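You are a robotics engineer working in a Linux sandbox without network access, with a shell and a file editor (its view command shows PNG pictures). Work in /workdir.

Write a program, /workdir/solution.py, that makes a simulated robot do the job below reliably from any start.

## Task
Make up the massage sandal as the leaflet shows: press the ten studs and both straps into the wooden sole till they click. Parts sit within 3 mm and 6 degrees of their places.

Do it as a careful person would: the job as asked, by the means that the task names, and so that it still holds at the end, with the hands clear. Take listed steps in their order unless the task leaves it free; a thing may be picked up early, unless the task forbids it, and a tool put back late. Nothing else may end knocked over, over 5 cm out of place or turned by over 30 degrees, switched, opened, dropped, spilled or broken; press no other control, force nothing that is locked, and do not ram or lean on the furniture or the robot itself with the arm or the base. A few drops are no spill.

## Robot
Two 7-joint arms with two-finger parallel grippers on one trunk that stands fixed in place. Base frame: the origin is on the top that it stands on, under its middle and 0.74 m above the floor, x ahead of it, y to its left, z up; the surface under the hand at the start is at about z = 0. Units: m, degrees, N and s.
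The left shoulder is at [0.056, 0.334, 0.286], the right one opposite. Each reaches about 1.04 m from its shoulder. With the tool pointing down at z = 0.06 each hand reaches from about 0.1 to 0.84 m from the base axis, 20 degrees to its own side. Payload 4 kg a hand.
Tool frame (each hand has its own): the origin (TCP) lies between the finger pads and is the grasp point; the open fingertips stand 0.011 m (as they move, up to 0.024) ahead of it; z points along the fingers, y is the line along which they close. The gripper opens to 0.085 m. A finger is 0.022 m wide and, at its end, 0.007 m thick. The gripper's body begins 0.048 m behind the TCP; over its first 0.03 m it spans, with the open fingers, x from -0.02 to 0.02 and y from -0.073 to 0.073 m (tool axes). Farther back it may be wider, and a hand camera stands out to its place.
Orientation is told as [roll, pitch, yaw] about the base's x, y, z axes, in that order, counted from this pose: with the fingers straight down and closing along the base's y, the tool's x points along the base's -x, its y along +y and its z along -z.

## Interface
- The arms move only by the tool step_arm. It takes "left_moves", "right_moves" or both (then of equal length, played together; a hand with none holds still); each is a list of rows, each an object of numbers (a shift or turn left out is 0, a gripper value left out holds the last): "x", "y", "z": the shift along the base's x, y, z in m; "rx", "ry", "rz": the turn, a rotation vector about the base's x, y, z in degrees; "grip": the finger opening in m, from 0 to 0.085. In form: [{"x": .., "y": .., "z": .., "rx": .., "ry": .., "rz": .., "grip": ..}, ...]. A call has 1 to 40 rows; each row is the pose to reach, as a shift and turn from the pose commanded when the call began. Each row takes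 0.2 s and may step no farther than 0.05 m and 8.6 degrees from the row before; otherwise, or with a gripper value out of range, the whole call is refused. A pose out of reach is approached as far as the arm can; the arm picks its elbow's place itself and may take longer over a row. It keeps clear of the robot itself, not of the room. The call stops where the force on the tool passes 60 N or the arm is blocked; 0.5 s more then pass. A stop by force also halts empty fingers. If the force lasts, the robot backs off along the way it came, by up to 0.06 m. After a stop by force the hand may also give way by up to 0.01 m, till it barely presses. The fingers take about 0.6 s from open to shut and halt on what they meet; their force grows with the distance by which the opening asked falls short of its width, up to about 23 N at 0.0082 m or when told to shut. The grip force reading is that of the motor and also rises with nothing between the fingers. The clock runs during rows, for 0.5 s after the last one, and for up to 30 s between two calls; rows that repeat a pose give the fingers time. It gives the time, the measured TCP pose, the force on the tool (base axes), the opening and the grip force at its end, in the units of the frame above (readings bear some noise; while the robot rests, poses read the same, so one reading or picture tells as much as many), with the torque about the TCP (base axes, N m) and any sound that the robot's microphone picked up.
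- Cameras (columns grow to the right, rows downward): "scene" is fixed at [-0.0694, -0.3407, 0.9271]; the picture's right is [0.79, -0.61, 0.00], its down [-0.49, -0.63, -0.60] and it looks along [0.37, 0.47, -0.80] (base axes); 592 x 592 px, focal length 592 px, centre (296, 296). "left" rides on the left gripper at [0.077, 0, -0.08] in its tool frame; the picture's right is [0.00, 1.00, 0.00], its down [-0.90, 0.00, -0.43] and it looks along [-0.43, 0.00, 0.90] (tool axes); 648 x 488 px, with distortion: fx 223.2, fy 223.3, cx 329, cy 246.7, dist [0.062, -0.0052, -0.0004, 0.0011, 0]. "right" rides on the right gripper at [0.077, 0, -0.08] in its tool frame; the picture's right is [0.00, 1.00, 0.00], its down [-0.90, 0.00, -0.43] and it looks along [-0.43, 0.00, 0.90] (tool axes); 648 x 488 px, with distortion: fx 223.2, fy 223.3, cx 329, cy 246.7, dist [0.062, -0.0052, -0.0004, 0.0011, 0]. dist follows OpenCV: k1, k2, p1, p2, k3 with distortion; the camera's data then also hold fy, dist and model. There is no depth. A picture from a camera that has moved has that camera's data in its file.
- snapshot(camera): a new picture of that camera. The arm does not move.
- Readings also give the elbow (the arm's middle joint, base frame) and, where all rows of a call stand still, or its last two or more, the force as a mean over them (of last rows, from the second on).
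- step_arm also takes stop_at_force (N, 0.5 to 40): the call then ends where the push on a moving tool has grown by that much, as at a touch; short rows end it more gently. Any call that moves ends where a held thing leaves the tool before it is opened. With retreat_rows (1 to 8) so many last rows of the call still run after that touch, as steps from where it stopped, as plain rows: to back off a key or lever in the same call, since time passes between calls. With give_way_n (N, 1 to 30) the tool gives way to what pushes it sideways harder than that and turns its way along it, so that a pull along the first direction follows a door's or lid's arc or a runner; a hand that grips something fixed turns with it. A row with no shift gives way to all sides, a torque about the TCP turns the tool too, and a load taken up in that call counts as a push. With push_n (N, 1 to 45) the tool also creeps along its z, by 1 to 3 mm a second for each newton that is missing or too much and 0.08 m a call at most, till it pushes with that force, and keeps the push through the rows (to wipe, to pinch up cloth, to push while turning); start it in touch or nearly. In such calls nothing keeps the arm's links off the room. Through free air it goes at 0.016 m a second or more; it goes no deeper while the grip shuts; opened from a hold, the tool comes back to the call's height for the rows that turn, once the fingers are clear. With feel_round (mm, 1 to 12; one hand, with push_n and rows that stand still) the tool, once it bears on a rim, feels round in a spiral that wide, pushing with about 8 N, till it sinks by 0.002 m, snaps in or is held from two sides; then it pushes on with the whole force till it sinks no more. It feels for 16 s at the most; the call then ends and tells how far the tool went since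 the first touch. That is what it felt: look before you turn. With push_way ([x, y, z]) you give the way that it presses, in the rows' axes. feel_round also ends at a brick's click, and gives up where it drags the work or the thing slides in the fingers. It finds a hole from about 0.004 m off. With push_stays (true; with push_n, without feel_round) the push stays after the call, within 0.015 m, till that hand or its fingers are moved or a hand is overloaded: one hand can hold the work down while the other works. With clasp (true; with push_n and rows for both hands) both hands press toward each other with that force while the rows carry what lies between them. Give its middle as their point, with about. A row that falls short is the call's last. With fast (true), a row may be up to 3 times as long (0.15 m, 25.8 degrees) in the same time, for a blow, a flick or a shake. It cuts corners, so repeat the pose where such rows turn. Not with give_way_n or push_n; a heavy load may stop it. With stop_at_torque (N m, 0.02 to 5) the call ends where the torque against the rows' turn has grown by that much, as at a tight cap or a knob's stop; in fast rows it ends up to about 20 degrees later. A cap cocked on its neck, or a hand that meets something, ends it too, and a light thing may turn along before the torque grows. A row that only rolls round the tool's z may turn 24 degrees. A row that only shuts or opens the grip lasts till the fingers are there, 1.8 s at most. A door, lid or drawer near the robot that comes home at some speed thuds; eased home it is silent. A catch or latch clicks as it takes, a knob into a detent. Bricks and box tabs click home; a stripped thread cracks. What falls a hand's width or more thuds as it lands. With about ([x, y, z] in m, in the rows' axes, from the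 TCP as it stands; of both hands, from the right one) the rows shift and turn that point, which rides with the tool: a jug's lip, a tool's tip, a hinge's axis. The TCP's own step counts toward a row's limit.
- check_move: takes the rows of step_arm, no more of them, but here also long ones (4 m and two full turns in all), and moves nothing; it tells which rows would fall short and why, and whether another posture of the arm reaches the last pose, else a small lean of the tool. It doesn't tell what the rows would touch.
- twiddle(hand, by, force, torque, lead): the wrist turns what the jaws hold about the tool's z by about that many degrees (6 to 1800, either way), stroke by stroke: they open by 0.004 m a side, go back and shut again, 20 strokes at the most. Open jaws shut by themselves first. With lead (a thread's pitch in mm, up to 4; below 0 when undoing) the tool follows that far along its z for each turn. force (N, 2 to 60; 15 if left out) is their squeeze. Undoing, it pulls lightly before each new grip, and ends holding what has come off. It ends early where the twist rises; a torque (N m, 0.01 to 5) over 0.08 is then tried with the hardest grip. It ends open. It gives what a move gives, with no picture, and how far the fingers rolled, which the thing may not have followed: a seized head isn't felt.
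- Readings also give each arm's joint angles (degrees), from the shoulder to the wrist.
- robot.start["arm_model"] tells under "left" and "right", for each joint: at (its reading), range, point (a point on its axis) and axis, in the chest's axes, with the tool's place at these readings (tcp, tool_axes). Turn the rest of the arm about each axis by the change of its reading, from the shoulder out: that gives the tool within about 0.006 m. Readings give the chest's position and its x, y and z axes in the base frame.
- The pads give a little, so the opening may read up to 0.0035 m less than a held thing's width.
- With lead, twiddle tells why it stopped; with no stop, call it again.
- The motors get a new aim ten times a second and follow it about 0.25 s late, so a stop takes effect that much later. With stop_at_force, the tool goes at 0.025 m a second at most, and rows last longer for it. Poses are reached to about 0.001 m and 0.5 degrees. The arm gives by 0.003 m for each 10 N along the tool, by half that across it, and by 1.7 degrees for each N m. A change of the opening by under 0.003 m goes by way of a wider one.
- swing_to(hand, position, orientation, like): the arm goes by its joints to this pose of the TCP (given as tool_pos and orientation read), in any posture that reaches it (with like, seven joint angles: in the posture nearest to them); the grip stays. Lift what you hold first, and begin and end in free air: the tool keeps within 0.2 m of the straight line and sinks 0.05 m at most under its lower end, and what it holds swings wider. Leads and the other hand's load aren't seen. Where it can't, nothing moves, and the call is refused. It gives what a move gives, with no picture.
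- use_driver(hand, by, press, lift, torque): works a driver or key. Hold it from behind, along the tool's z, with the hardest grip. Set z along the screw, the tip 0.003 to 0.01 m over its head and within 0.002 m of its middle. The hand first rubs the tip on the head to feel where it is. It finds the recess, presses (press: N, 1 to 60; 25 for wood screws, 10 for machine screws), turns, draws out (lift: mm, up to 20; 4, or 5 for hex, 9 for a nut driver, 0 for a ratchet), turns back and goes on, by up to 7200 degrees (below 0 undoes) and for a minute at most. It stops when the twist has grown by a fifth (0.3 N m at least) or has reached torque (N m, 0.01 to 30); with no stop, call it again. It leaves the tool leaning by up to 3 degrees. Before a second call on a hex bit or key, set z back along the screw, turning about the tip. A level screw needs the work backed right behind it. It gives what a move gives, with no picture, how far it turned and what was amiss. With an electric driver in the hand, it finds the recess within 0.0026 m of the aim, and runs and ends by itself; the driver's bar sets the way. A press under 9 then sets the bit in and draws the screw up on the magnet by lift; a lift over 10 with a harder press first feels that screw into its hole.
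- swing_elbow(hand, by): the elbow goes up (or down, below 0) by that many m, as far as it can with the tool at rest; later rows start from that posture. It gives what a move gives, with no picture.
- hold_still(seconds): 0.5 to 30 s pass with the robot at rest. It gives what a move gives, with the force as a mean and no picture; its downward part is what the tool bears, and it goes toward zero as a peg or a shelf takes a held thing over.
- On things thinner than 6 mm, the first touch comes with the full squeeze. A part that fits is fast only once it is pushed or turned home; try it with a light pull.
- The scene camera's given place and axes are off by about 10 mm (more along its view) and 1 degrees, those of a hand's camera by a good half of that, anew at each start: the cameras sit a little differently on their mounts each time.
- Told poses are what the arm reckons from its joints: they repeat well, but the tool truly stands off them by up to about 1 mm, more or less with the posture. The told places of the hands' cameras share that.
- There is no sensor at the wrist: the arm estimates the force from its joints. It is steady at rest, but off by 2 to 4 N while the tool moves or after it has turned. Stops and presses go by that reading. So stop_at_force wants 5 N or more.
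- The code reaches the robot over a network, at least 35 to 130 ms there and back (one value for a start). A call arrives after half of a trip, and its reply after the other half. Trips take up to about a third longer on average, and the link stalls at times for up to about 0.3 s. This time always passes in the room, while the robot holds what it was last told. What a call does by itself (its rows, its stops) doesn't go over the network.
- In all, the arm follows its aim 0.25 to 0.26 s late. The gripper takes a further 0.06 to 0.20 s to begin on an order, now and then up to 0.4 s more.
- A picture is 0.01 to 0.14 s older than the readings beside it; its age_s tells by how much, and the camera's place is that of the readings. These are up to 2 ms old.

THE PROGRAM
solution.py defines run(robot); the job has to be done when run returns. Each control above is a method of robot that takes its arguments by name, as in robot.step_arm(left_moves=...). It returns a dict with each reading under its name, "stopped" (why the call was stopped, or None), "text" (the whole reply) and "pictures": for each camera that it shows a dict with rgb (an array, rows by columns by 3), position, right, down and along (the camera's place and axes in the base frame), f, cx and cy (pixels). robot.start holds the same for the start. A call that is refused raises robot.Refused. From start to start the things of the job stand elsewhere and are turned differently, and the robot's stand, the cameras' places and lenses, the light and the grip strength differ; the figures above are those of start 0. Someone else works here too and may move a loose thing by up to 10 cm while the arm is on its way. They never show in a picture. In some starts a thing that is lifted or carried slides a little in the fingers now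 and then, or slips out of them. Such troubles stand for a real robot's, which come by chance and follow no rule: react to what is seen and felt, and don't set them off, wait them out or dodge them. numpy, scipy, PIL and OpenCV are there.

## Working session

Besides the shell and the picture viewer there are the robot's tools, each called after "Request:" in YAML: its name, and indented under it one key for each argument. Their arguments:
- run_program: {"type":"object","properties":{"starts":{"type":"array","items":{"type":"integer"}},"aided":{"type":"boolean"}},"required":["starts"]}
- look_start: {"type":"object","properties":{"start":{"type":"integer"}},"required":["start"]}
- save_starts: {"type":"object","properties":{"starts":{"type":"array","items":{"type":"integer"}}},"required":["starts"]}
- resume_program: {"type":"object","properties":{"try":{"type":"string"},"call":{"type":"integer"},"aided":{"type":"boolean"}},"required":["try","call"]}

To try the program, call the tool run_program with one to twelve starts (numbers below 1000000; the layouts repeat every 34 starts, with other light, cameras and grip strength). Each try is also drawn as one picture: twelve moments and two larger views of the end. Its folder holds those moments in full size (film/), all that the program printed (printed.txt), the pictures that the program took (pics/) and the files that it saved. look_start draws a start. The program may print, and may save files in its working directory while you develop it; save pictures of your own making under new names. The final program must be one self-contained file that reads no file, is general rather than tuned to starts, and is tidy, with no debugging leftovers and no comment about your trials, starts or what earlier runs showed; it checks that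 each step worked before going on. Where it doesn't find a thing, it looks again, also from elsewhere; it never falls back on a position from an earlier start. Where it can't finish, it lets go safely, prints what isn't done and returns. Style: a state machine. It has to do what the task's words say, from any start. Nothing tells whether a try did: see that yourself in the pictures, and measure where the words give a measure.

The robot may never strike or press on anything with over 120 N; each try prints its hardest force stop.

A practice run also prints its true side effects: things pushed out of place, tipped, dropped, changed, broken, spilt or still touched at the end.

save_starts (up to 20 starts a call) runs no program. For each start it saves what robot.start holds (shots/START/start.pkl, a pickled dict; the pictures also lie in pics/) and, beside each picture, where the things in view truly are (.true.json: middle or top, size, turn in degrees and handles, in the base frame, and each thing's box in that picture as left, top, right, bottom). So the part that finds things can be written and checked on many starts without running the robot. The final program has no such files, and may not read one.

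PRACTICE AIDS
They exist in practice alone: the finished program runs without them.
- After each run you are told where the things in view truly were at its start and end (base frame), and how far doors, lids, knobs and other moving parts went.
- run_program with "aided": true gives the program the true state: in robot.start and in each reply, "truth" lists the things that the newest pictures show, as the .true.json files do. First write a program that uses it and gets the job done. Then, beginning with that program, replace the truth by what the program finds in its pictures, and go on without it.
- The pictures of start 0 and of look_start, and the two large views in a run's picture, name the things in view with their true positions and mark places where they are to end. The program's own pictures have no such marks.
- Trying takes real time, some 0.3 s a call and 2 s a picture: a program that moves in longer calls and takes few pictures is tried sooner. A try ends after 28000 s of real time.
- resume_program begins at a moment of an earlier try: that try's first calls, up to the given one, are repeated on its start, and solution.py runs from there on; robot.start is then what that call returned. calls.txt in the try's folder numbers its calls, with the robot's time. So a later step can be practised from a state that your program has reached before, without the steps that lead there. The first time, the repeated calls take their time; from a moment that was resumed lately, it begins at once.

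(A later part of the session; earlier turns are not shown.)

```bash
cd /workdir && cat src/f_find.py
```

```text
# ------------------------------------------------------------------------------------ finding the large things

CELL = 4 * MM
BENCH_XS, BENCH_YS = np.arange(0, 0.8, CELL), np.arange(-0.56, 0.84, CELL)
BENCH, BENCH_SHAPE = grid(BENCH_XS, BENCH_YS), (len(BENCH_XS), len(BENCH_YS))
PLATE_HEIGHT, SHOE_HEIGHT, LEAFLET_HEIGHT = 15 * MM, 162 * MM, 270 * MM


def tally(views, colours, points, counts=View.shows):
    """For each point: in how many of the views it has each of the colours, and in how many it is seen at all."""
    sums, count = np.zeros((len(colours), len(points))), np.zeros(len(points))
    for view in views:
        (rows, columns), shown = view.cells(points), counts(view, points)
        sums += [view.share(colour)[rows, columns] * shown for colour in colours]
        count += shown
    return sums, count


def bench_map(views, colour, z, obstacles):
    """The tally for one colour over the whole bench at one height."""
    sums, count = tally(views, [colour], at_height(BENCH, z), lambda view, points: view.shows(points, obstacles))
    return sums.reshape(BENCH_SHAPE), count.reshape(BENCH_SHAPE)


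def look_up(chart, points):
    """A bench map's values under the points."""
    return ndimage.map_coordinates(chart, ((points[:, :2] - BENCH[0]) / CELL).T, order=1, output=float)


def bench_rectangles(mask):
    """Rectangles round the broad patches of a bench map, each as middle, size and yaw."""
    disc = cv2.getStructuringElement(cv2.MORPH_ELLIPSE, (13, 13))
    labels, count = ndimage.label(cv2.morphologyEx(mask.astype(np.uint8), cv2.MORPH_OPEN, disc))
    return [cv2.minAreaRect(BENCH[labels.ravel() == label + 1].astype(np.float32)) for label in range(count)]


def fit_outline(chart, corners, guess):
    """Slides and turns an outline (counter-clockwise corners) till a bench map's patch ends at it.

    Gives the contrast across the outline and its pose."""
    probes = list(product(zip(corners, corners[1:]), np.linspace(0.08, 0.92, 12), (-1.5, -0.5, 0.5, 1.5)))
    edges = np.array([a + along * (b - a) for (a, b), along, _ in probes])
    inward = np.array([inset * (b - a)[::-1] * [-1, 1] / length(b - a) for (a, b), _, inset in probes])
    signs, pose = np.sign([inset for _, _, inset in probes]), guess
    for step in np.geomspace(20, 0.6, 16) * MM:
        points = at_height(edges + inward * max(step, 3 * MM), 0)
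        steps = grid(*[[0, -1, 1]] * 3) * [step, step, np.degrees(step / length(corners).max())]
        tries = [pose @ flat_pose(*change) for change in steps]
        contrasts = [2 * (look_up(chart, trial.apply(points)) * signs).mean() for trial in tries]
        pose = tries[np.argmax(contrasts)]
    return max(contrasts), pose


def find_boards(views, obstacles):
    wood, count = bench_map(views, "lit wood", BOARD_TOP, obstacles)
    share, boards = wood / (count + 0.1), []
    corners = np.array([(-1, -1), (1, -1), (1, 1), (-1, 1), (-1, -1)]) * BOARD.half[:2]
    for middle, size, yaw in bench_rectangles(ndimage.binary_closing(share > 0.55, iterations=2)):
        contrast, pose = max((fit_outline(share, corners, flat_pose(*middle, yaw + turn)) for turn in (0, 90)),
                             key=lambda fit: fit[0])
        if contrast > 0.4 and min(size) > 1.2 * BOARD.half[1] and max(size) < 3 * BOARD.half[0]:
            boards.append(BOARD.placed(pose))
    return boards


def changed_area(board, before, after):
    """The area along the board's edges in which wood and mat have changed places from one view to the next."""
    steps = np.arange(-0.13, 0.13, 2 * MM)
    points = board.pose.apply(at_height(grid(steps, steps), board.half[2]))
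    (wood, mat), (new_wood, new_mat) = (tally([view], ["wood", "mat"], points)[0] > 0.5 for view in (before, after))
    return np.count_nonzero(wood & new_mat | mat & new_wood) * (2 * MM) ** 2


def beyond_mat(mat):
    """The wall behind the mat, and room for the low things that are kept on the bench to its left."""
    far, left = BENCH[mat.ravel()].max(0) / MM + 5
    return [block((far, far + 300), (-1200, 1400), (0, 1200)), block((-100, far), (left, 1400), (0, 45)),
            block((-100, far), (left + 150, 1400), (0, 120))]


def find_leaflet(views, covered):
    """The leaflet's solids, if a white face of its width rises from the near edge of a covered patch."""
    half_width, half_depth = LEAFLET_FOOT.half[:2] - [0, 5 * MM]
    corners = np.array([(-1, 0), (-1, -1), (1, -1), (1, 0)]) * [half_width, half_depth]
    face = LEAFLET_FACE.pose.apply(grid(np.linspace(-0.9, 0.9, 12), np.linspace(-0.95, 0, 8), [1]) * LEAFLET_FACE.half)
    for (middle, size, yaw), quarter in product(bench_rectangles(covered), range(4)):
        across, deep = np.roll(size, quarter)
        guess = flat_pose(*middle, yaw + 90 * quarter) @ Pose((0, half_depth - deep / 2, 0))
        if across > 1.5 * half_width and guess.R[:, 1] @ guess.p > 0:
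            contrast, pose = fit_outline(covered.astype(float), corners, guess)
            white, count = tally(views, ["white"], pose.apply(face))
            if contrast > 0.4 and white.sum() > 0.3 * count.sum():
                return placed(LEAFLET_SOLIDS, pose)
    return []


def find_clutter(covered, height):
    """Whatever else covers much of the mat is given the room of a shoe on its stand: a plate with a tall body on it."""
    solids = []
    for middle, size, yaw in bench_rectangles(covered):
        body = np.array(size) - 24 * MM * (np.array(size) == min(size))
        solids += [Solid(flat_pose(*middle, yaw, PLATE_HEIGHT / 2), (*np.add(size, 10 * MM), PLATE_HEIGHT)),
                   Solid(flat_pose(*middle, yaw, height / 2), (*body, height), min(body.min() / 2, 50 * MM))]
    return solids


# ------------------------------------------------------------------------------------ finding the parts

# A fit's freedoms are numbered: first the shifts along x, y and z, then the turns about them.
SHIFTING, SLIDING, LEVEL, FREE = [0, 1], [0, 1, 5], [0, 1, 2, 5], [0, 1, 2, 3, 4, 5]
FLOORS = np.array([0, BOARD_TOP - PEG_LENGTH, BOARD_TOP, SOLE_TOP])


class Patch:
    """What a view shows of one colour round a point, redrawn square to the line of sight."""
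    SIZE, FINE = 64, 4

    def __init__(self, view, kind, point, scene, others):
        eye = view.camera.p
        self.frame, self.range = Pose(eye, facing(point - eye)), length(point - eye)
        self.cell = (0.9 if SHAPES[kind].is_stud else 2.4) * MM
        steps = (np.arange(self.SIZE) - (self.SIZE - 1) / 2) * self.cell
        points = self.frame.apply(at_height(grid(steps, steps)[:, ::-1], self.range))
        self.usable = scene.in_plain_sight(view, points, others).reshape(self.SIZE, -1).astype(np.float32)
        seen = ndimage.map_coordinates(view.share(kind), view.project(points).T[::-1], order=1)
        self.seen = seen.reshape(self.SIZE, -1) * self.usable

    def draw(self, part):
        """The part's silhouette, as far as it would be seen."""
        canvas, pose = np.zeros((self.SIZE * self.FINE,) * 2, np.float32), self.frame.inverse() @ part.pose
        for hull in part.shape.hulls:
            points = pose.apply(hull)
            pixels = (points[:, :2] / points[:, 2:] * self.range / self.cell + self.SIZE / 2) * self.FINE - 0.5
            cv2.fillConvexPoly(canvas, cv2.convexHull(np.rint(pixels * 16).astype(np.int32)), 1.0, shift=4)
        return cv2.resize(cv2.erode(canvas, None), (self.SIZE,) * 2, interpolation=cv2.INTER_AREA) * self.usable

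    def misses(self, part, blur=1.0):
        return cv2.GaussianBlur(self.draw(part) - self.seen, (0, 0), blur).ravel()

    def offset(self, part):
        """The shift across the line of sight that lays the part best on what is seen."""
        reach = self.SIZE // 5
        overlap = cv2.matchTemplate(np.pad(self.seen - 0.5 * self.usable, reach), self.draw(part), cv2.TM_CCORR)
        return (np.array(cv2.minMaxLoc(overlap)[3]) - reach) * self.cell

    def overlap(self, part):
        """The area that the part shares with what is seen, and the area of both together close round it."""
        drawn = self.draw(part)
        near = self.seen * cv2.dilate(drawn, np.ones((9, 9)))
        return np.array([np.minimum(drawn, near).sum(), np.maximum(drawn, near).sum()])


def likeness(part, patches):
    shared, together = sum(patch.overlap(part) for patch in patches)
    return shared / (together + 10)


def mismatch(part, patches):
    return sum(np.square(patch.misses(part)).sum() for patch in patches)


def refine_part(part, patches, freedoms, blurs=(3, 2, 2, 1, 1, 1)):
    """Moves the part in the given freedoms till its silhouettes fit."""
    units = np.diag([patches[0].cell / 2] * 3 + [4 if part.shape.is_stud else 2] * 3)[freedoms]

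    def moved(change):
        return Part(part.kind, part.pose.turned(change[3:], part.middle).shifted(change[:3]))

    def misses(change):
        trial = moved(change)
        return np.concatenate([patch.misses(trial, blur) for patch in patches])

    for blur in blurs:
        slopes = np.array([misses(unit) - misses(-unit) for unit in units], float) / 2
        normal = slopes @ slopes.T
        damping = (0.002 * normal.trace() + 1e-6) * np.eye(len(units))
        part = moved(np.clip(np.linalg.solve(normal + damping, -slopes @ misses(np.zeros(6))), -5, 5) @ units)
    return part


def fit_part(kind, point, patches):
    """The part near the point, in whichever way of resting fits the patches best."""
    def doubt(part):
        return mismatch(part, patches) * (1 + ramp(-part.floor, 2 * MM, 6 * MM))

    shape, across = SHAPES[kind], np.vstack([patch.frame.R.T[:2] for patch in patches])
    finalists = []
    for rest in shape.rests + ([] if shape.is_stud else [turn_x(propped_tilt(shape))]):
        guesses = []
        for yaw in [0] if shape.is_stud and abs(rest[2, 2]) > 0.9 else range(0, 360, 20):
            turn = turn_z(yaw) @ rest
            part = Part(kind, Pose(point - turn[:, 2] * shape.height / 2, turn))
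            shift = np.linalg.lstsq(across, np.concatenate([patch.offset(part) for patch in patches]), rcond=0.1)[0]
            guesses.append(Part(kind, part.pose.shifted(shift)))
        finalists += [refine_part(part, patches, LEVEL) for part in sorted(guesses, key=doubt)[:2]]
    resting = min(finalists, key=lambda part: doubt(part) * (1 if part.tilt < 1 else 1.15))
    leaning = refine_part(resting, patches, FREE)
    if doubt(leaning) < 0.6 * doubt(resting):
        return Part(kind, Pose(leaning.pose.p, facing(leaning.pose.R[:, 2]))) if shape.is_stud else leaning
    rise = min(FLOORS - resting.floor, key=abs)
    if rise > -2.5 * MM and (rise < 2.5 * MM or resting.floor < 0):
        return refine_part(Part(kind, resting.pose.shifted(UP * rise)), patches, SLIDING, (1, 1))
    return resting


class Scene:
    """What is known to stand and lie on the bench."""

    def __init__(self, arms):
        self.arms, self.sole, self.loose, self.fitted = arms, None, [], set()
        self.fixed = MAST_SOLIDS + [s for arm in arms for s in placed(SHOULDER_SOLIDS, Pose(arm.shoulder * [1, 1, 0]))]
        self.tall, self.boards, self.leaflet = self.fixed + UNSEEN_THINGS, [], []
        self.bare = self.mat = self.covered = np.zeros(BENCH_SHAPE, bool)
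        self.times_propped = Counter()

    def map_mat(self, views):
        """Adds to what is known of the mat's outline, and gives the cells within it that were not seen bare."""
        green, count = bench_map(views, "mat", 0, self.obstacles())
        self.bare = self.bare | ndimage.binary_opening(green > 0.7, iterations=5)
        if not self.bare.any():
            raise Setback("the mat is not in sight")
        cells = self.bare.astype(np.uint8)
        whole = cv2.fillConvexPoly(cells, cv2.convexHull(cv2.findNonZero(cells)), 1)
        self.mat = ndimage.binary_erosion(whole, iterations=2)
        return self.mat & (green < 0.5) & ((count > 1) | self.covered)

    def map_large_things(self, views):
        latest = next(filter(None, (sight_sole(view, self.sole) for view in reversed(views))), None)
        if latest is None:
            raise Setback("the sole is not in sight")
        self.sole, self.tall, self.boards = latest.sole, list(self.fixed), []
        self.boards = find_boards(views, self.obstacles())
        self.covered = self.map_mat(views)
        self.leaflet = find_leaflet(views, self.covered) or self.leaflet
        self.tall += self.leaflet
        unexplained = self.map_mat(views) & (self.obstacles().distance(at_height(BENCH, 0)).reshape(BENCH_SHAPE) > 0)
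        self.tall += find_clutter(unexplained, SHOE_HEIGHT if self.leaflet else LEAFLET_HEIGHT) + beyond_mat(self.mat)

    def obstacles(self, parts=(), arm=None):
        """The large things and the given parts; for an arm, the other one in its parking place as well."""
        solids = self.tall + self.boards + [s for part in parts for s in part.solids]
        solids += placed(SOLE_SOLIDS, self.sole) if self.sole else []
        return Obstacles(solids + [s for other in self.arms if arm and other is not arm for s in other.parked_solids])

    def seated(self, step):
        return Part(LEAFLET_STEPS[step][0], seat_of(step, self.sole))

    def step_of(self, part):
        """The step in whose holes the part stands, or None."""
        for step in range(len(LEAFLET_STEPS)):
            seat = self.seated(step)
            if seat.kind == part.kind and length((seat.middle - part.middle) * [1, 1, 0.6]) < 6 * MM:
                return step
        return None

    def board_holding(self, part):
        """The board in whose holes the part stands, or None."""
        return next((board for board in self.boards if board.distance(part.outline).min() < -3 * MM), None)

    def is_covered(self, step):
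        """Whether a strap spans the step's part."""
        top = self.seated(step).pose.apply([[0, 0, self.seated(step).shape.height + 3 * MM]])
        return self.obstacles(self.parts()).hide(top[0] + UP * 0.06, top)[0]

    def parts(self, but=None):
        return [part for part in self.loose if part is not but] + [self.seated(step) for step in self.fitted]

    def in_plain_sight(self, view, points, parts=()):
        """Which points the view shows against the mat or wood, where nothing else has a part's colour."""
        eye = view.camera.p
        behind = eye + (points - eye) * (eye[2] / np.maximum(eye[2] - points[:, 2], MM))[:, None]
        return (view.shows(points, self.obstacles(parts)) & (look_up(self.mat, behind) > 0.5)
                & ~Obstacles([solid.grown(4 * MM) for solid in self.tall]).hide(eye, behind))

    def patches(self, views, kind, point, parts=()):
        patches = [Patch(view, kind, point, self, parts) for view in views]
        return [patch for patch in patches if patch.usable.mean() > 0.2]

    def likely_spots(self, views):
        """For each kind, the points above the mat at which most views show its colour, best first."""
        levels = np.arange(8, 82, 8) * MM
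        votes = np.zeros((len(SHAPES), len(levels), len(BENCH)), np.float32)
        for level, z in enumerate(levels):
            points = at_height(BENCH, z)
            cells = np.flatnonzero(tally(views, list(SHAPES), points)[0].max(0) > 1)
            if len(cells):
                sums, count = tally(views, list(SHAPES), points[cells], self.in_plain_sight)
                votes[:, level, cells] = ramp(sums / (count + 1), 0.35, 0.75) * (sums > 1)
        spots = {}
        for (kind, shape), kind_votes in zip(SHAPES.items(), votes):
            heap = ndimage.gaussian_filter(kind_votes.sum(0).reshape(BENCH_SHAPE), 1.2 if shape.is_stud else 8)
            peaks = np.flatnonzero((heap == ndimage.maximum_filter(heap, 5)) & (heap > 0.04))
            spots[kind] = []
            for peak in peaks[np.argsort(-heap.flat[peaks])][:PART_COUNTS[kind] + 2]:
                weights = kind_votes * (length(BENCH - BENCH[peak]) < (14 if shape.is_stud else 65) * MM)
                spots[kind].append(np.r_[weights.sum(0) @ BENCH, weights.sum(1) @ levels] / (weights.sum() + 1e-9))
        return spots

    def troubles_near(self, part):
        return sum(length(pose.p - part.middle) < 50 * MM for arm in self.arms for pose in arm.failures)

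    def candidates(self, views):
        """The part that fits best at each likely spot, scored by its likeness and by how much of it is seen."""
        for kind, spots in self.likely_spots(views).items():
            for spot in spots:
                near = sorted((view for view in views if view.shows(spot, Obstacles(self.tall))[0]),
                              key=lambda view: length(view.camera.p - spot))[:4]
                patches = self.patches(near, kind, spot)
                if len(patches) > 1:
                    part = fit_part(kind, spot, patches)
                    shown = sum(self.in_plain_sight(view, part.outline).mean() for view in near)
                    score = likeness(part, patches) * ramp(shown, -1, 2.5)
                    if score > 0.35:
                        yield score - 0.15 * self.troubles_near(part), part

    def find_parts(self, views):
        """The best candidates of each kind; of two studs or two straps in one place, only the better one."""
        parts = []
        for _, part in sorted(self.candidates(views), key=lambda pair: -pair[0]):
            taken = any(length(part.middle - other.middle) < 0.45 * part.shape.height
                        for other in parts if other.shape.is_stud == part.shape.is_stud)
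            if not taken and sum(other.kind == part.kind for other in parts) < PART_COUNTS[part.kind]:
                parts.append(part)
        return parts
```

```bash
cd /workdir && cat src/g_plan.py; grep '!!!' runs/044_start197/printed.txt runs/044_start197/log.txt | cut -c1-200
```

```text
# ------------------------------------------------------------------------------------ where to look from

CAMERA_ON_TOOL = np.array([77, 0, -80]) * MM
SURVEY_STOPS = {  # x, y and yaw of the tool
    "left": [(0.17, 0.64, 290), (0.42, 0.50, 180), (0.20, 0.09, 250),
             (0.40, 0.24, 180), (0.46, 0.56, 72), (0.28, 0.60, 130)],
    "right": [(0.30, -0.40, 60), (0.42, -0.20, 180), (0.40, 0.02, 180),
              (0.20, -0.10, -100), (0.21, 0.07, -10), (0.46, -0.20, -25)],
}
SOLE_STOPS = [(30, 0, 0.2), (130, 0, 0.13), (230, 0, 0.13), (80, 25, 0.12)]  # yaw, pitch and height of the tool


def viewpoints(arm, part, obstacles, earlier):
    """Poses from which the camera sees the part close, aslant and not as in the earlier views, the best first."""
    here, options = arm.joints_for(arm.aim), []
    for yaw, aside, height in product(range(0, 360, 30), (-0.9, -0.5, 0, 0.5, 0.9), (0.15, 0.19, 0.25, 0.33)):
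        turn = turn_z(yaw) @ FINGERS_DOWN
        sight = turn @ [-0.25, aside, 1]
        pose = Pose(part.middle - sight * height - turn @ CAMERA_ON_TOOL, turn)
        repeats = sum(ramp(angle_between(sight, part.middle - view.camera.p), 65, 0) for view in earlier)
        way = length(arm.joints_for(pose) - here)
        cost = arm.strain(pose) + 15 * height - 2 * abs(aside) + 4 * repeats + way / 250
        heappush(options, (cost, len(options), pose, False))
    while options and np.isfinite(options[0][0]):
        cost, number, pose, checked = heappop(options)
        if checked:
            yield pose
            continue
        below, beside = obstacles.gaps(*arm.balls(pose, arm.gap))
        if min(below, beside) > 20 * MM:
            eye, outline = pose.apply(CAMERA_ON_TOOL), part.outline
            hidden = obstacles.hide(eye, outline + 0.02 * (eye - outline)).mean()
            heappush(options, (cost + 8 * hidden + 2 * ramp(beside, 45 * MM, 20 * MM), number, pose, True))


# ------------------------------------------------------------------------------------ how to take and where to put

HOVER = 50 * MM
RELEASE_SLACK, SET_DOWN_SLACK = 8 * MM, 16 * MM
RELEASE_HEIGHT = 1.2 * MM
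RELEASE_TILT = 17  # of a strap that is to lean on a board
Grasp = namedtuple("Grasp", "tool width opening cost least_width")  # the tool's pose is in the part's frame
Plan = namedtuple("Plan", "cost arm grasp pick place inserts")


def pinches(spot, width, ways):
    """Grasps that close along the y of a frame on the part, with the camera on either side, opened wide or narrowly.

    A way gives the tool's tilt about that y, how far the spot lies aside of the pads' middle line and behind
    their tips (mm), and a cost."""
    grasps = []
    for tilt, aside, depth, cost in ways:
        tool = spot @ Pose(R=turn_y(tilt) @ FINGERS_DOWN) @ Pose((-aside * MM, 0, depth * MM - tip_reach(width)))
        for roll, (slack, risk) in product((0, 180) if tilt % 180 or aside else (0,), ((13, 0), (6, 2))):
            grasps.append(Grasp(tool @ Pose(R=turn_z(roll)), width, width + slack * MM, cost + risk, width))
    return grasps


@lru_cache(maxsize=None)
def grasps_of(kind):
    """The grasps of a kind of part by their use: to press it in, to stand it up on the mat, or just to shift it."""
    shape = SHAPES[kind]
    if shape.is_stud:
        ways = {
            "press": [(0, 0, 3.5, 0), (0, 5, 3.5, 1.5), (15, -5, 2.2, 2), (30, -6.5, 1.8, 3), (40, -7, 1.7, 4)],
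            "stand": [(35, 7, 3, 1), (28, 7, 3, 1.5), (43, 7, 2.8, 2)],
            "shift": [(90, 0, 3, 1), (90, 6, 3, 2), (90, -6, 3, 2), (70, 5, 3, 2), (110, -5, 3, 2), (50, 7, 3, 3),
                      (130, -7, 3, 3), (135, 7, 3, 1), (150, 7, 3, 1), (180, 0, 3.5, 1)],
        }
        return {use: pinches(Pose((0, 0, 16 * MM)), shape.width, ways[use]) for use in ways}
    crown = Pose((0, 0, shape.height - 2 * MM))
    press = pinches(crown, shape.width, [(tilt, 0, 13, tilt / 12) for tilt in (0, 15, 30, 45)] + [(0, 0, 6, 1.5)])
    stand, shift = pinches(crown, shape.width, [(55, 0, 13, 4)]), []
    to_edge = flat_pose(0, shape.width / 2, 90)
    for end in (-1, 1):
        foot = Pose((end * shape.span / 2, -9 * MM, 18 * MM)) @ to_edge
        stand += pinches(foot, 8 * MM, [(45, 11, 0, 1)])
        shift += pinches(foot, 8 * MM, [(135, -11, 0, 1), (110, -8, 0, 2), (90, 0, 0, 2), (70, 8, 0, 2)])
    for number, piece in enumerate(shape.solids[:8]):
        band = piece.pose @ Pose(R=turn_y(90 if number < 4 else -90)) @ to_edge
        shift += pinches(band, 5 * MM, [(90, 0, 11, 1), (70, 3, 9.5, 2), (110, -3, 9.5, 2),
                                        (45, 5, 6, 3), (135, -5, 6, 3)])
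        if number in (1, 6):
            stand += pinches(band, 5 * MM, [(45, 5.7, 5.3, 3), (33, 6.5, 6.9, 3.5), (57, 4.1, 4.5, 3.5)])
    return {"press": press, "stand": stand, "shift": shift}


def snatches(part):
    """Grasps of a stud at any turn about the vertical. They may turn it over, but get it out of a corner."""
    ways = [(0, 0, 4.5, 0), (0, 5, 4.5, 1.5), (0, 9, 4.5, 3), (25, -7, 3, 3), (45, -7, 2.8, 4)]
    for yaw in range(0, 360, 15):
        head = Pose((0, 0, 16 * MM), part.pose.R.T @ turn_z(yaw))
        across = head.local(np.vstack(part.shape.hulls))[:, 1]
        for grasp in pinches(head @ Pose((0, (across.min() + across.max()) / 2, 0)), np.ptp(across) - 2 * MM, ways):
            yield grasp._replace(least_width=7 * MM)


def thumbs_on(kind):
    """In place of grasps: the shut fingertips on top of the part."""
    return pinches(Pose((0, 0, SHAPES[kind].height)), 0, [(0, 0, 0, 0), (15, -4, 0, 3)])[::2]


def tool_poses(part, grasp):
    """All the tool's poses that give this grasp, the part being symmetric."""
    round_about = part.shape.is_stud and not 25 < part.tilt < 155
    return [part.pose @ Pose(R=turn_z(spin)) @ grasp.tool for spin in range(0, 360, 15 if round_about else 180)]


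def lean_of(tool):
    return angle_between(tool.R[:, 2], -UP)


def above(tool):
    """From here the hand comes with a part, and to here it lifts one."""
    return tool.shifted(UP * HOVER)


def behind(tool):
    """From here the empty hand comes, and to here it draws back."""
    return tool @ Pose((0, 0, -HOVER))


class Planner:
    """Chooses arm, grasp and place for a part's next move."""

    def __init__(self, scene, part):
        self.scene, self.part = scene, part
        self.obstacles = {arm: scene.obstacles(scene.parts(but=part), arm) for arm in scene.arms}

    def pose_cost(self, arm, pose, gap, limit=np.inf):
        """What it costs to come to this pose and leave it again with the fingers so far open."""
        def gaps(where):
            return self.obstacles[arm].gaps(*arm.balls(where, gap, with_load=False))

        if lean_of(pose) > 75:
            return np.inf
        crossing = ramp(-arm.side * pose.p[1], 0.27, 0.6)
        cost = arm.strain(pose) + (lean_of(pose) / 50) ** 2 + 15 * crossing
        if cost >= limit:
            return np.inf
        hovers = above(pose), behind(pose)
        cost += max(map(arm.strain, hovers)) / 2 + length(arm.joints_for(pose) - arm.joints_for(arm.aim)) / 400
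        if cost >= limit:
            return np.inf
        below, beside = gaps(pose)
        cost += 4 * ramp(beside, 12 * MM, 0) ** 2
        if cost >= limit or min(below, beside) < MM:
            return np.inf
        below, beside = np.min([gaps(hover) for hover in hovers], axis=0)
        cost += 2 * ramp(beside, 40 * MM, 0)
        return cost if cost < limit and min(below, beside) > 3 * MM else np.inf

    def best_pose(self, arm, poses, gap, limit=np.inf, surcharge=lambda pose: 0):
        cost, best = np.inf, None
        for pose in poses:
            trial = surcharge(pose)
            trial += self.pose_cost(arm, pose, gap, min(cost, limit) - trial)
            if trial < cost:
                cost, best = trial, pose
        return cost, best

    def best_pick(self, arm, grasp, limit=np.inf):
        """The best pose of the tool to take the part so. It costs more if the closing fingers brush something else."""
        cost, pick = self.best_pose(arm, tool_poses(self.part, grasp), grasp.opening, limit)
        closed = min(grasp.width, self.part.shape.width)
        if pick and self.obstacles[arm].gaps(*arm.balls(pick, closed, with_load=False)).min() < 0:
            cost += 15
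        return cost, pick

    def best_seating(self, arm, grasp, step, limit=np.inf):
        """The best pose of the tool with the part pressed home. The camera should not be turned from the sole."""
        def blindness(tool):
            return 2 * ramp((tool.p - self.scene.sole.p)[:2] @ tool.R[:2, 0], 0, 0.08)

        poses = tool_poses(self.scene.seated(step), grasp)
        return self.best_pose(arm, poses, grasp.width + RELEASE_SLACK, limit, blindness)

    @cached_property
    def spot_costs(self):
        """For each cell of the bench, how cramped and how far off it is as a place for the part."""
        floor = at_height(BENCH, 10 * MM)
        from_rim = ndimage.distance_transform_edt(self.scene.mat).ravel() * CELL
        from_tall = Obstacles(self.scene.tall).distance(floor + UP * 0.05)
        from_any = self.scene.obstacles(self.scene.parts(but=self.part)).distance(floor)
        room = np.min([from_any, from_rim - 0.05, from_tall - 0.04], axis=0) - self.part.shape.span / 2
        costs = 3 * ramp(room, 0.08, 0.025) + length(floor - self.part.middle) + length(floor - self.scene.sole.p)
        return np.where(room < 0.025, np.inf, costs)

    def free_spots(self, arm):
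        """A few roomy spots on the mat within the arm's reach, each with a cost."""
        costs = self.spot_costs + 9 * ramp(np.abs(length(BENCH - arm.shoulder[:2]) - 0.42), 0.14, 0.38)
        spots = []
        while len(spots) < 10 and np.isfinite(costs.min()):
            spots.append((costs.min(), BENCH[costs.argmin()]))
            costs[length(BENCH - spots[-1][1]) < 0.07] = np.inf
        return spots

    def onward_cost(self, arm, part, use, limit):
        """What it will cost to take the part up again for this use."""
        return min(grasp.cost + self.best_pose(arm, tool_poses(part, grasp), grasp.opening, limit - grasp.cost)[0]
                   for grasp in grasps_of(part.kind)[use] if grasp.cost < 4)

    def best_stopover(self, arm, grasp, rest, limit=np.inf):
        """The best pose of the tool to leave the part resting so on the mat, where it can be taken on from."""
        cost, best, gap = np.inf, None, grasp.width + SET_DOWN_SLACK
        part = Part.resting(self.part.kind, np.zeros(2), rest)
        tool = min(tool_poses(part, grasp), key=lean_of)
        fall = max(2 * MM - tool.apply(hand_shape(round(gap / MM))[1])[:, 2].min(), RELEASE_HEIGHT)
        if fall > (2 if part.tilt < 1 else 14) * MM:
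            return cost, best
        for (spot_cost, spot), yaw in product(self.free_spots(arm), range(0, 360, 30)):
            there, trial = flat_pose(*spot, yaw, fall), spot_cost + fall / (4 * MM)
            if trial < min(cost, limit):
                trial += self.pose_cost(arm, there @ tool, gap, min(cost, limit) - trial)
            if trial < min(cost, limit) and 45 < part.tilt < 135:
                trial += self.onward_cost(arm, Part(part.kind, there @ part.pose), "stand", cost - trial)
            if trial < min(cost, limit):
                cost, best = trial, there @ tool
        return cost, best

    @cached_property
    def proppings(self):
        """The strap at the boards' edges, wherever there is room: as it is let go, and as it then comes to lean."""
        def leaning(edge, tilt, floor):
            free = Part.resting(self.part.kind, np.zeros(2), turn_x(-tilt))
            from_edge = (free.shape.width / 2 - free.pose.local(UP * BOARD_TOP)[1]) / free.pose.R[1, 1]
            return Part(free.kind, edge @ Pose((0, -from_edge, floor)) @ free.pose)

        obstacles, found = self.scene.obstacles(self.scene.parts(but=self.part)), []
        for board, quarter, along in product(self.scene.boards, range(4), (0, -30 * MM, 30 * MM)):
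            side = Pose(board.pose.p * [1, 1, 0], board.pose.R @ turn_z(90 * quarter))
            spot = side @ Pose((along, -board.half[1 - quarter % 2], 0))
            released = leaning(spot, RELEASE_TILT, 2 * RELEASE_HEIGHT)
            if obstacles.distance(released.outline - side.R[:, 1] * 35 * MM).min() > 32 * MM:
                found.append((released, leaning(spot, propped_tilt(self.part.shape), 0)))
        return found

    def best_propping(self, arm, grasp, limit=np.inf):
        """The best pose of the tool to lean a strap on a board. Held by one side, it seldom stays upright by itself."""
        cost, best = np.inf, None
        for released, settled in self.proppings:
            tool = min(tool_poses(released, grasp), key=lean_of)
            trial = 2 + length(settled.middle - self.part.middle) + length(settled.middle - self.scene.sole.p)
            trial += self.pose_cost(arm, tool, grasp.width + SET_DOWN_SLACK, min(cost, limit) - trial)
            if trial < min(cost, limit):
                trial += self.onward_cost(arm, settled, "press", cost - trial)
            if trial < min(cost, limit):
                cost, best = trial, tool
        return cost, best

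    def plan(self, step, arm_in_use):
        """Into the step's seat, if one is given and that can be done well, else onto the mat as upright as can be."""
        grasps, rests, is_stud = grasps_of(self.part.kind), self.part.shape.rests, self.part.shape.is_stud
        now = min(rests, key=lambda rest: abs(rest[2, 2] - self.part.pose.R[2, 2]))
        upright, lying, as_it_is = (partial(self.best_stopover, rest=rest) for rest in (rests[0], rests[-2], now))
        seated, propping_cost = partial(self.best_seating, step=step), 7 + 3 * self.scene.times_propped[self.part.kind]
        stages = [(0, seated, [] if step is None else grasps["press"]), (7, upright, grasps["press"]),
                  (propping_cost, self.best_propping, [] if is_stud else grasps["stand"] + grasps["shift"]),
                  (7 if is_stud else 18, upright, grasps["stand"]), (22, lying, grasps["shift"]),
                  (40, as_it_is, grasps["shift"]), (40, as_it_is, snatches(self.part) if is_stud else [])]
        best = Plan(np.inf, *[None] * 5)
        for stage_cost, best_place, choices in stages:
            picks = []
            for grasp, arm in product(choices, self.scene.arms):
                cost = stage_cost + grasp.cost + 0.5 * (arm is not arm_in_use)
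                if cost < best.cost:
                    pick_cost, pick = self.best_pick(arm, grasp, best.cost - cost)
                    picks.append((cost + pick_cost, arm, grasp, pick))
            for cost, arm, grasp, pick in sorted(picks, key=lambda option: option[0]):
                if cost + (0 if best_place is seated else 2.5) >= best.cost:
                    break
                place_cost, place = best_place(arm, grasp, limit=best.cost - cost)
                if place:
                    best = Plan(cost + place_cost, arm, grasp, pick, place, best_place is seated)
        return best if best.arm else None

    def plan_press(self, step, arm_in_use):
        """Which hand is to press on the step's part, and how."""
        plans = []
        for thumb, arm in product(thumbs_on(self.part.kind), self.scene.arms):
            cost, place = self.best_seating(arm, thumb, step)
            if place:
                plans.append(Plan(cost + thumb.cost + 0.5 * (arm is not arm_in_use), arm, thumb, None, place, True))
        return min(plans, key=lambda plan: plan.cost, default=None)
runs/044_start197/log.txt: 523.3 !!! INSERT: something is in the way above the sole
runs/044_start197/log.txt: 788.6 !!! The sandal is made up.
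```

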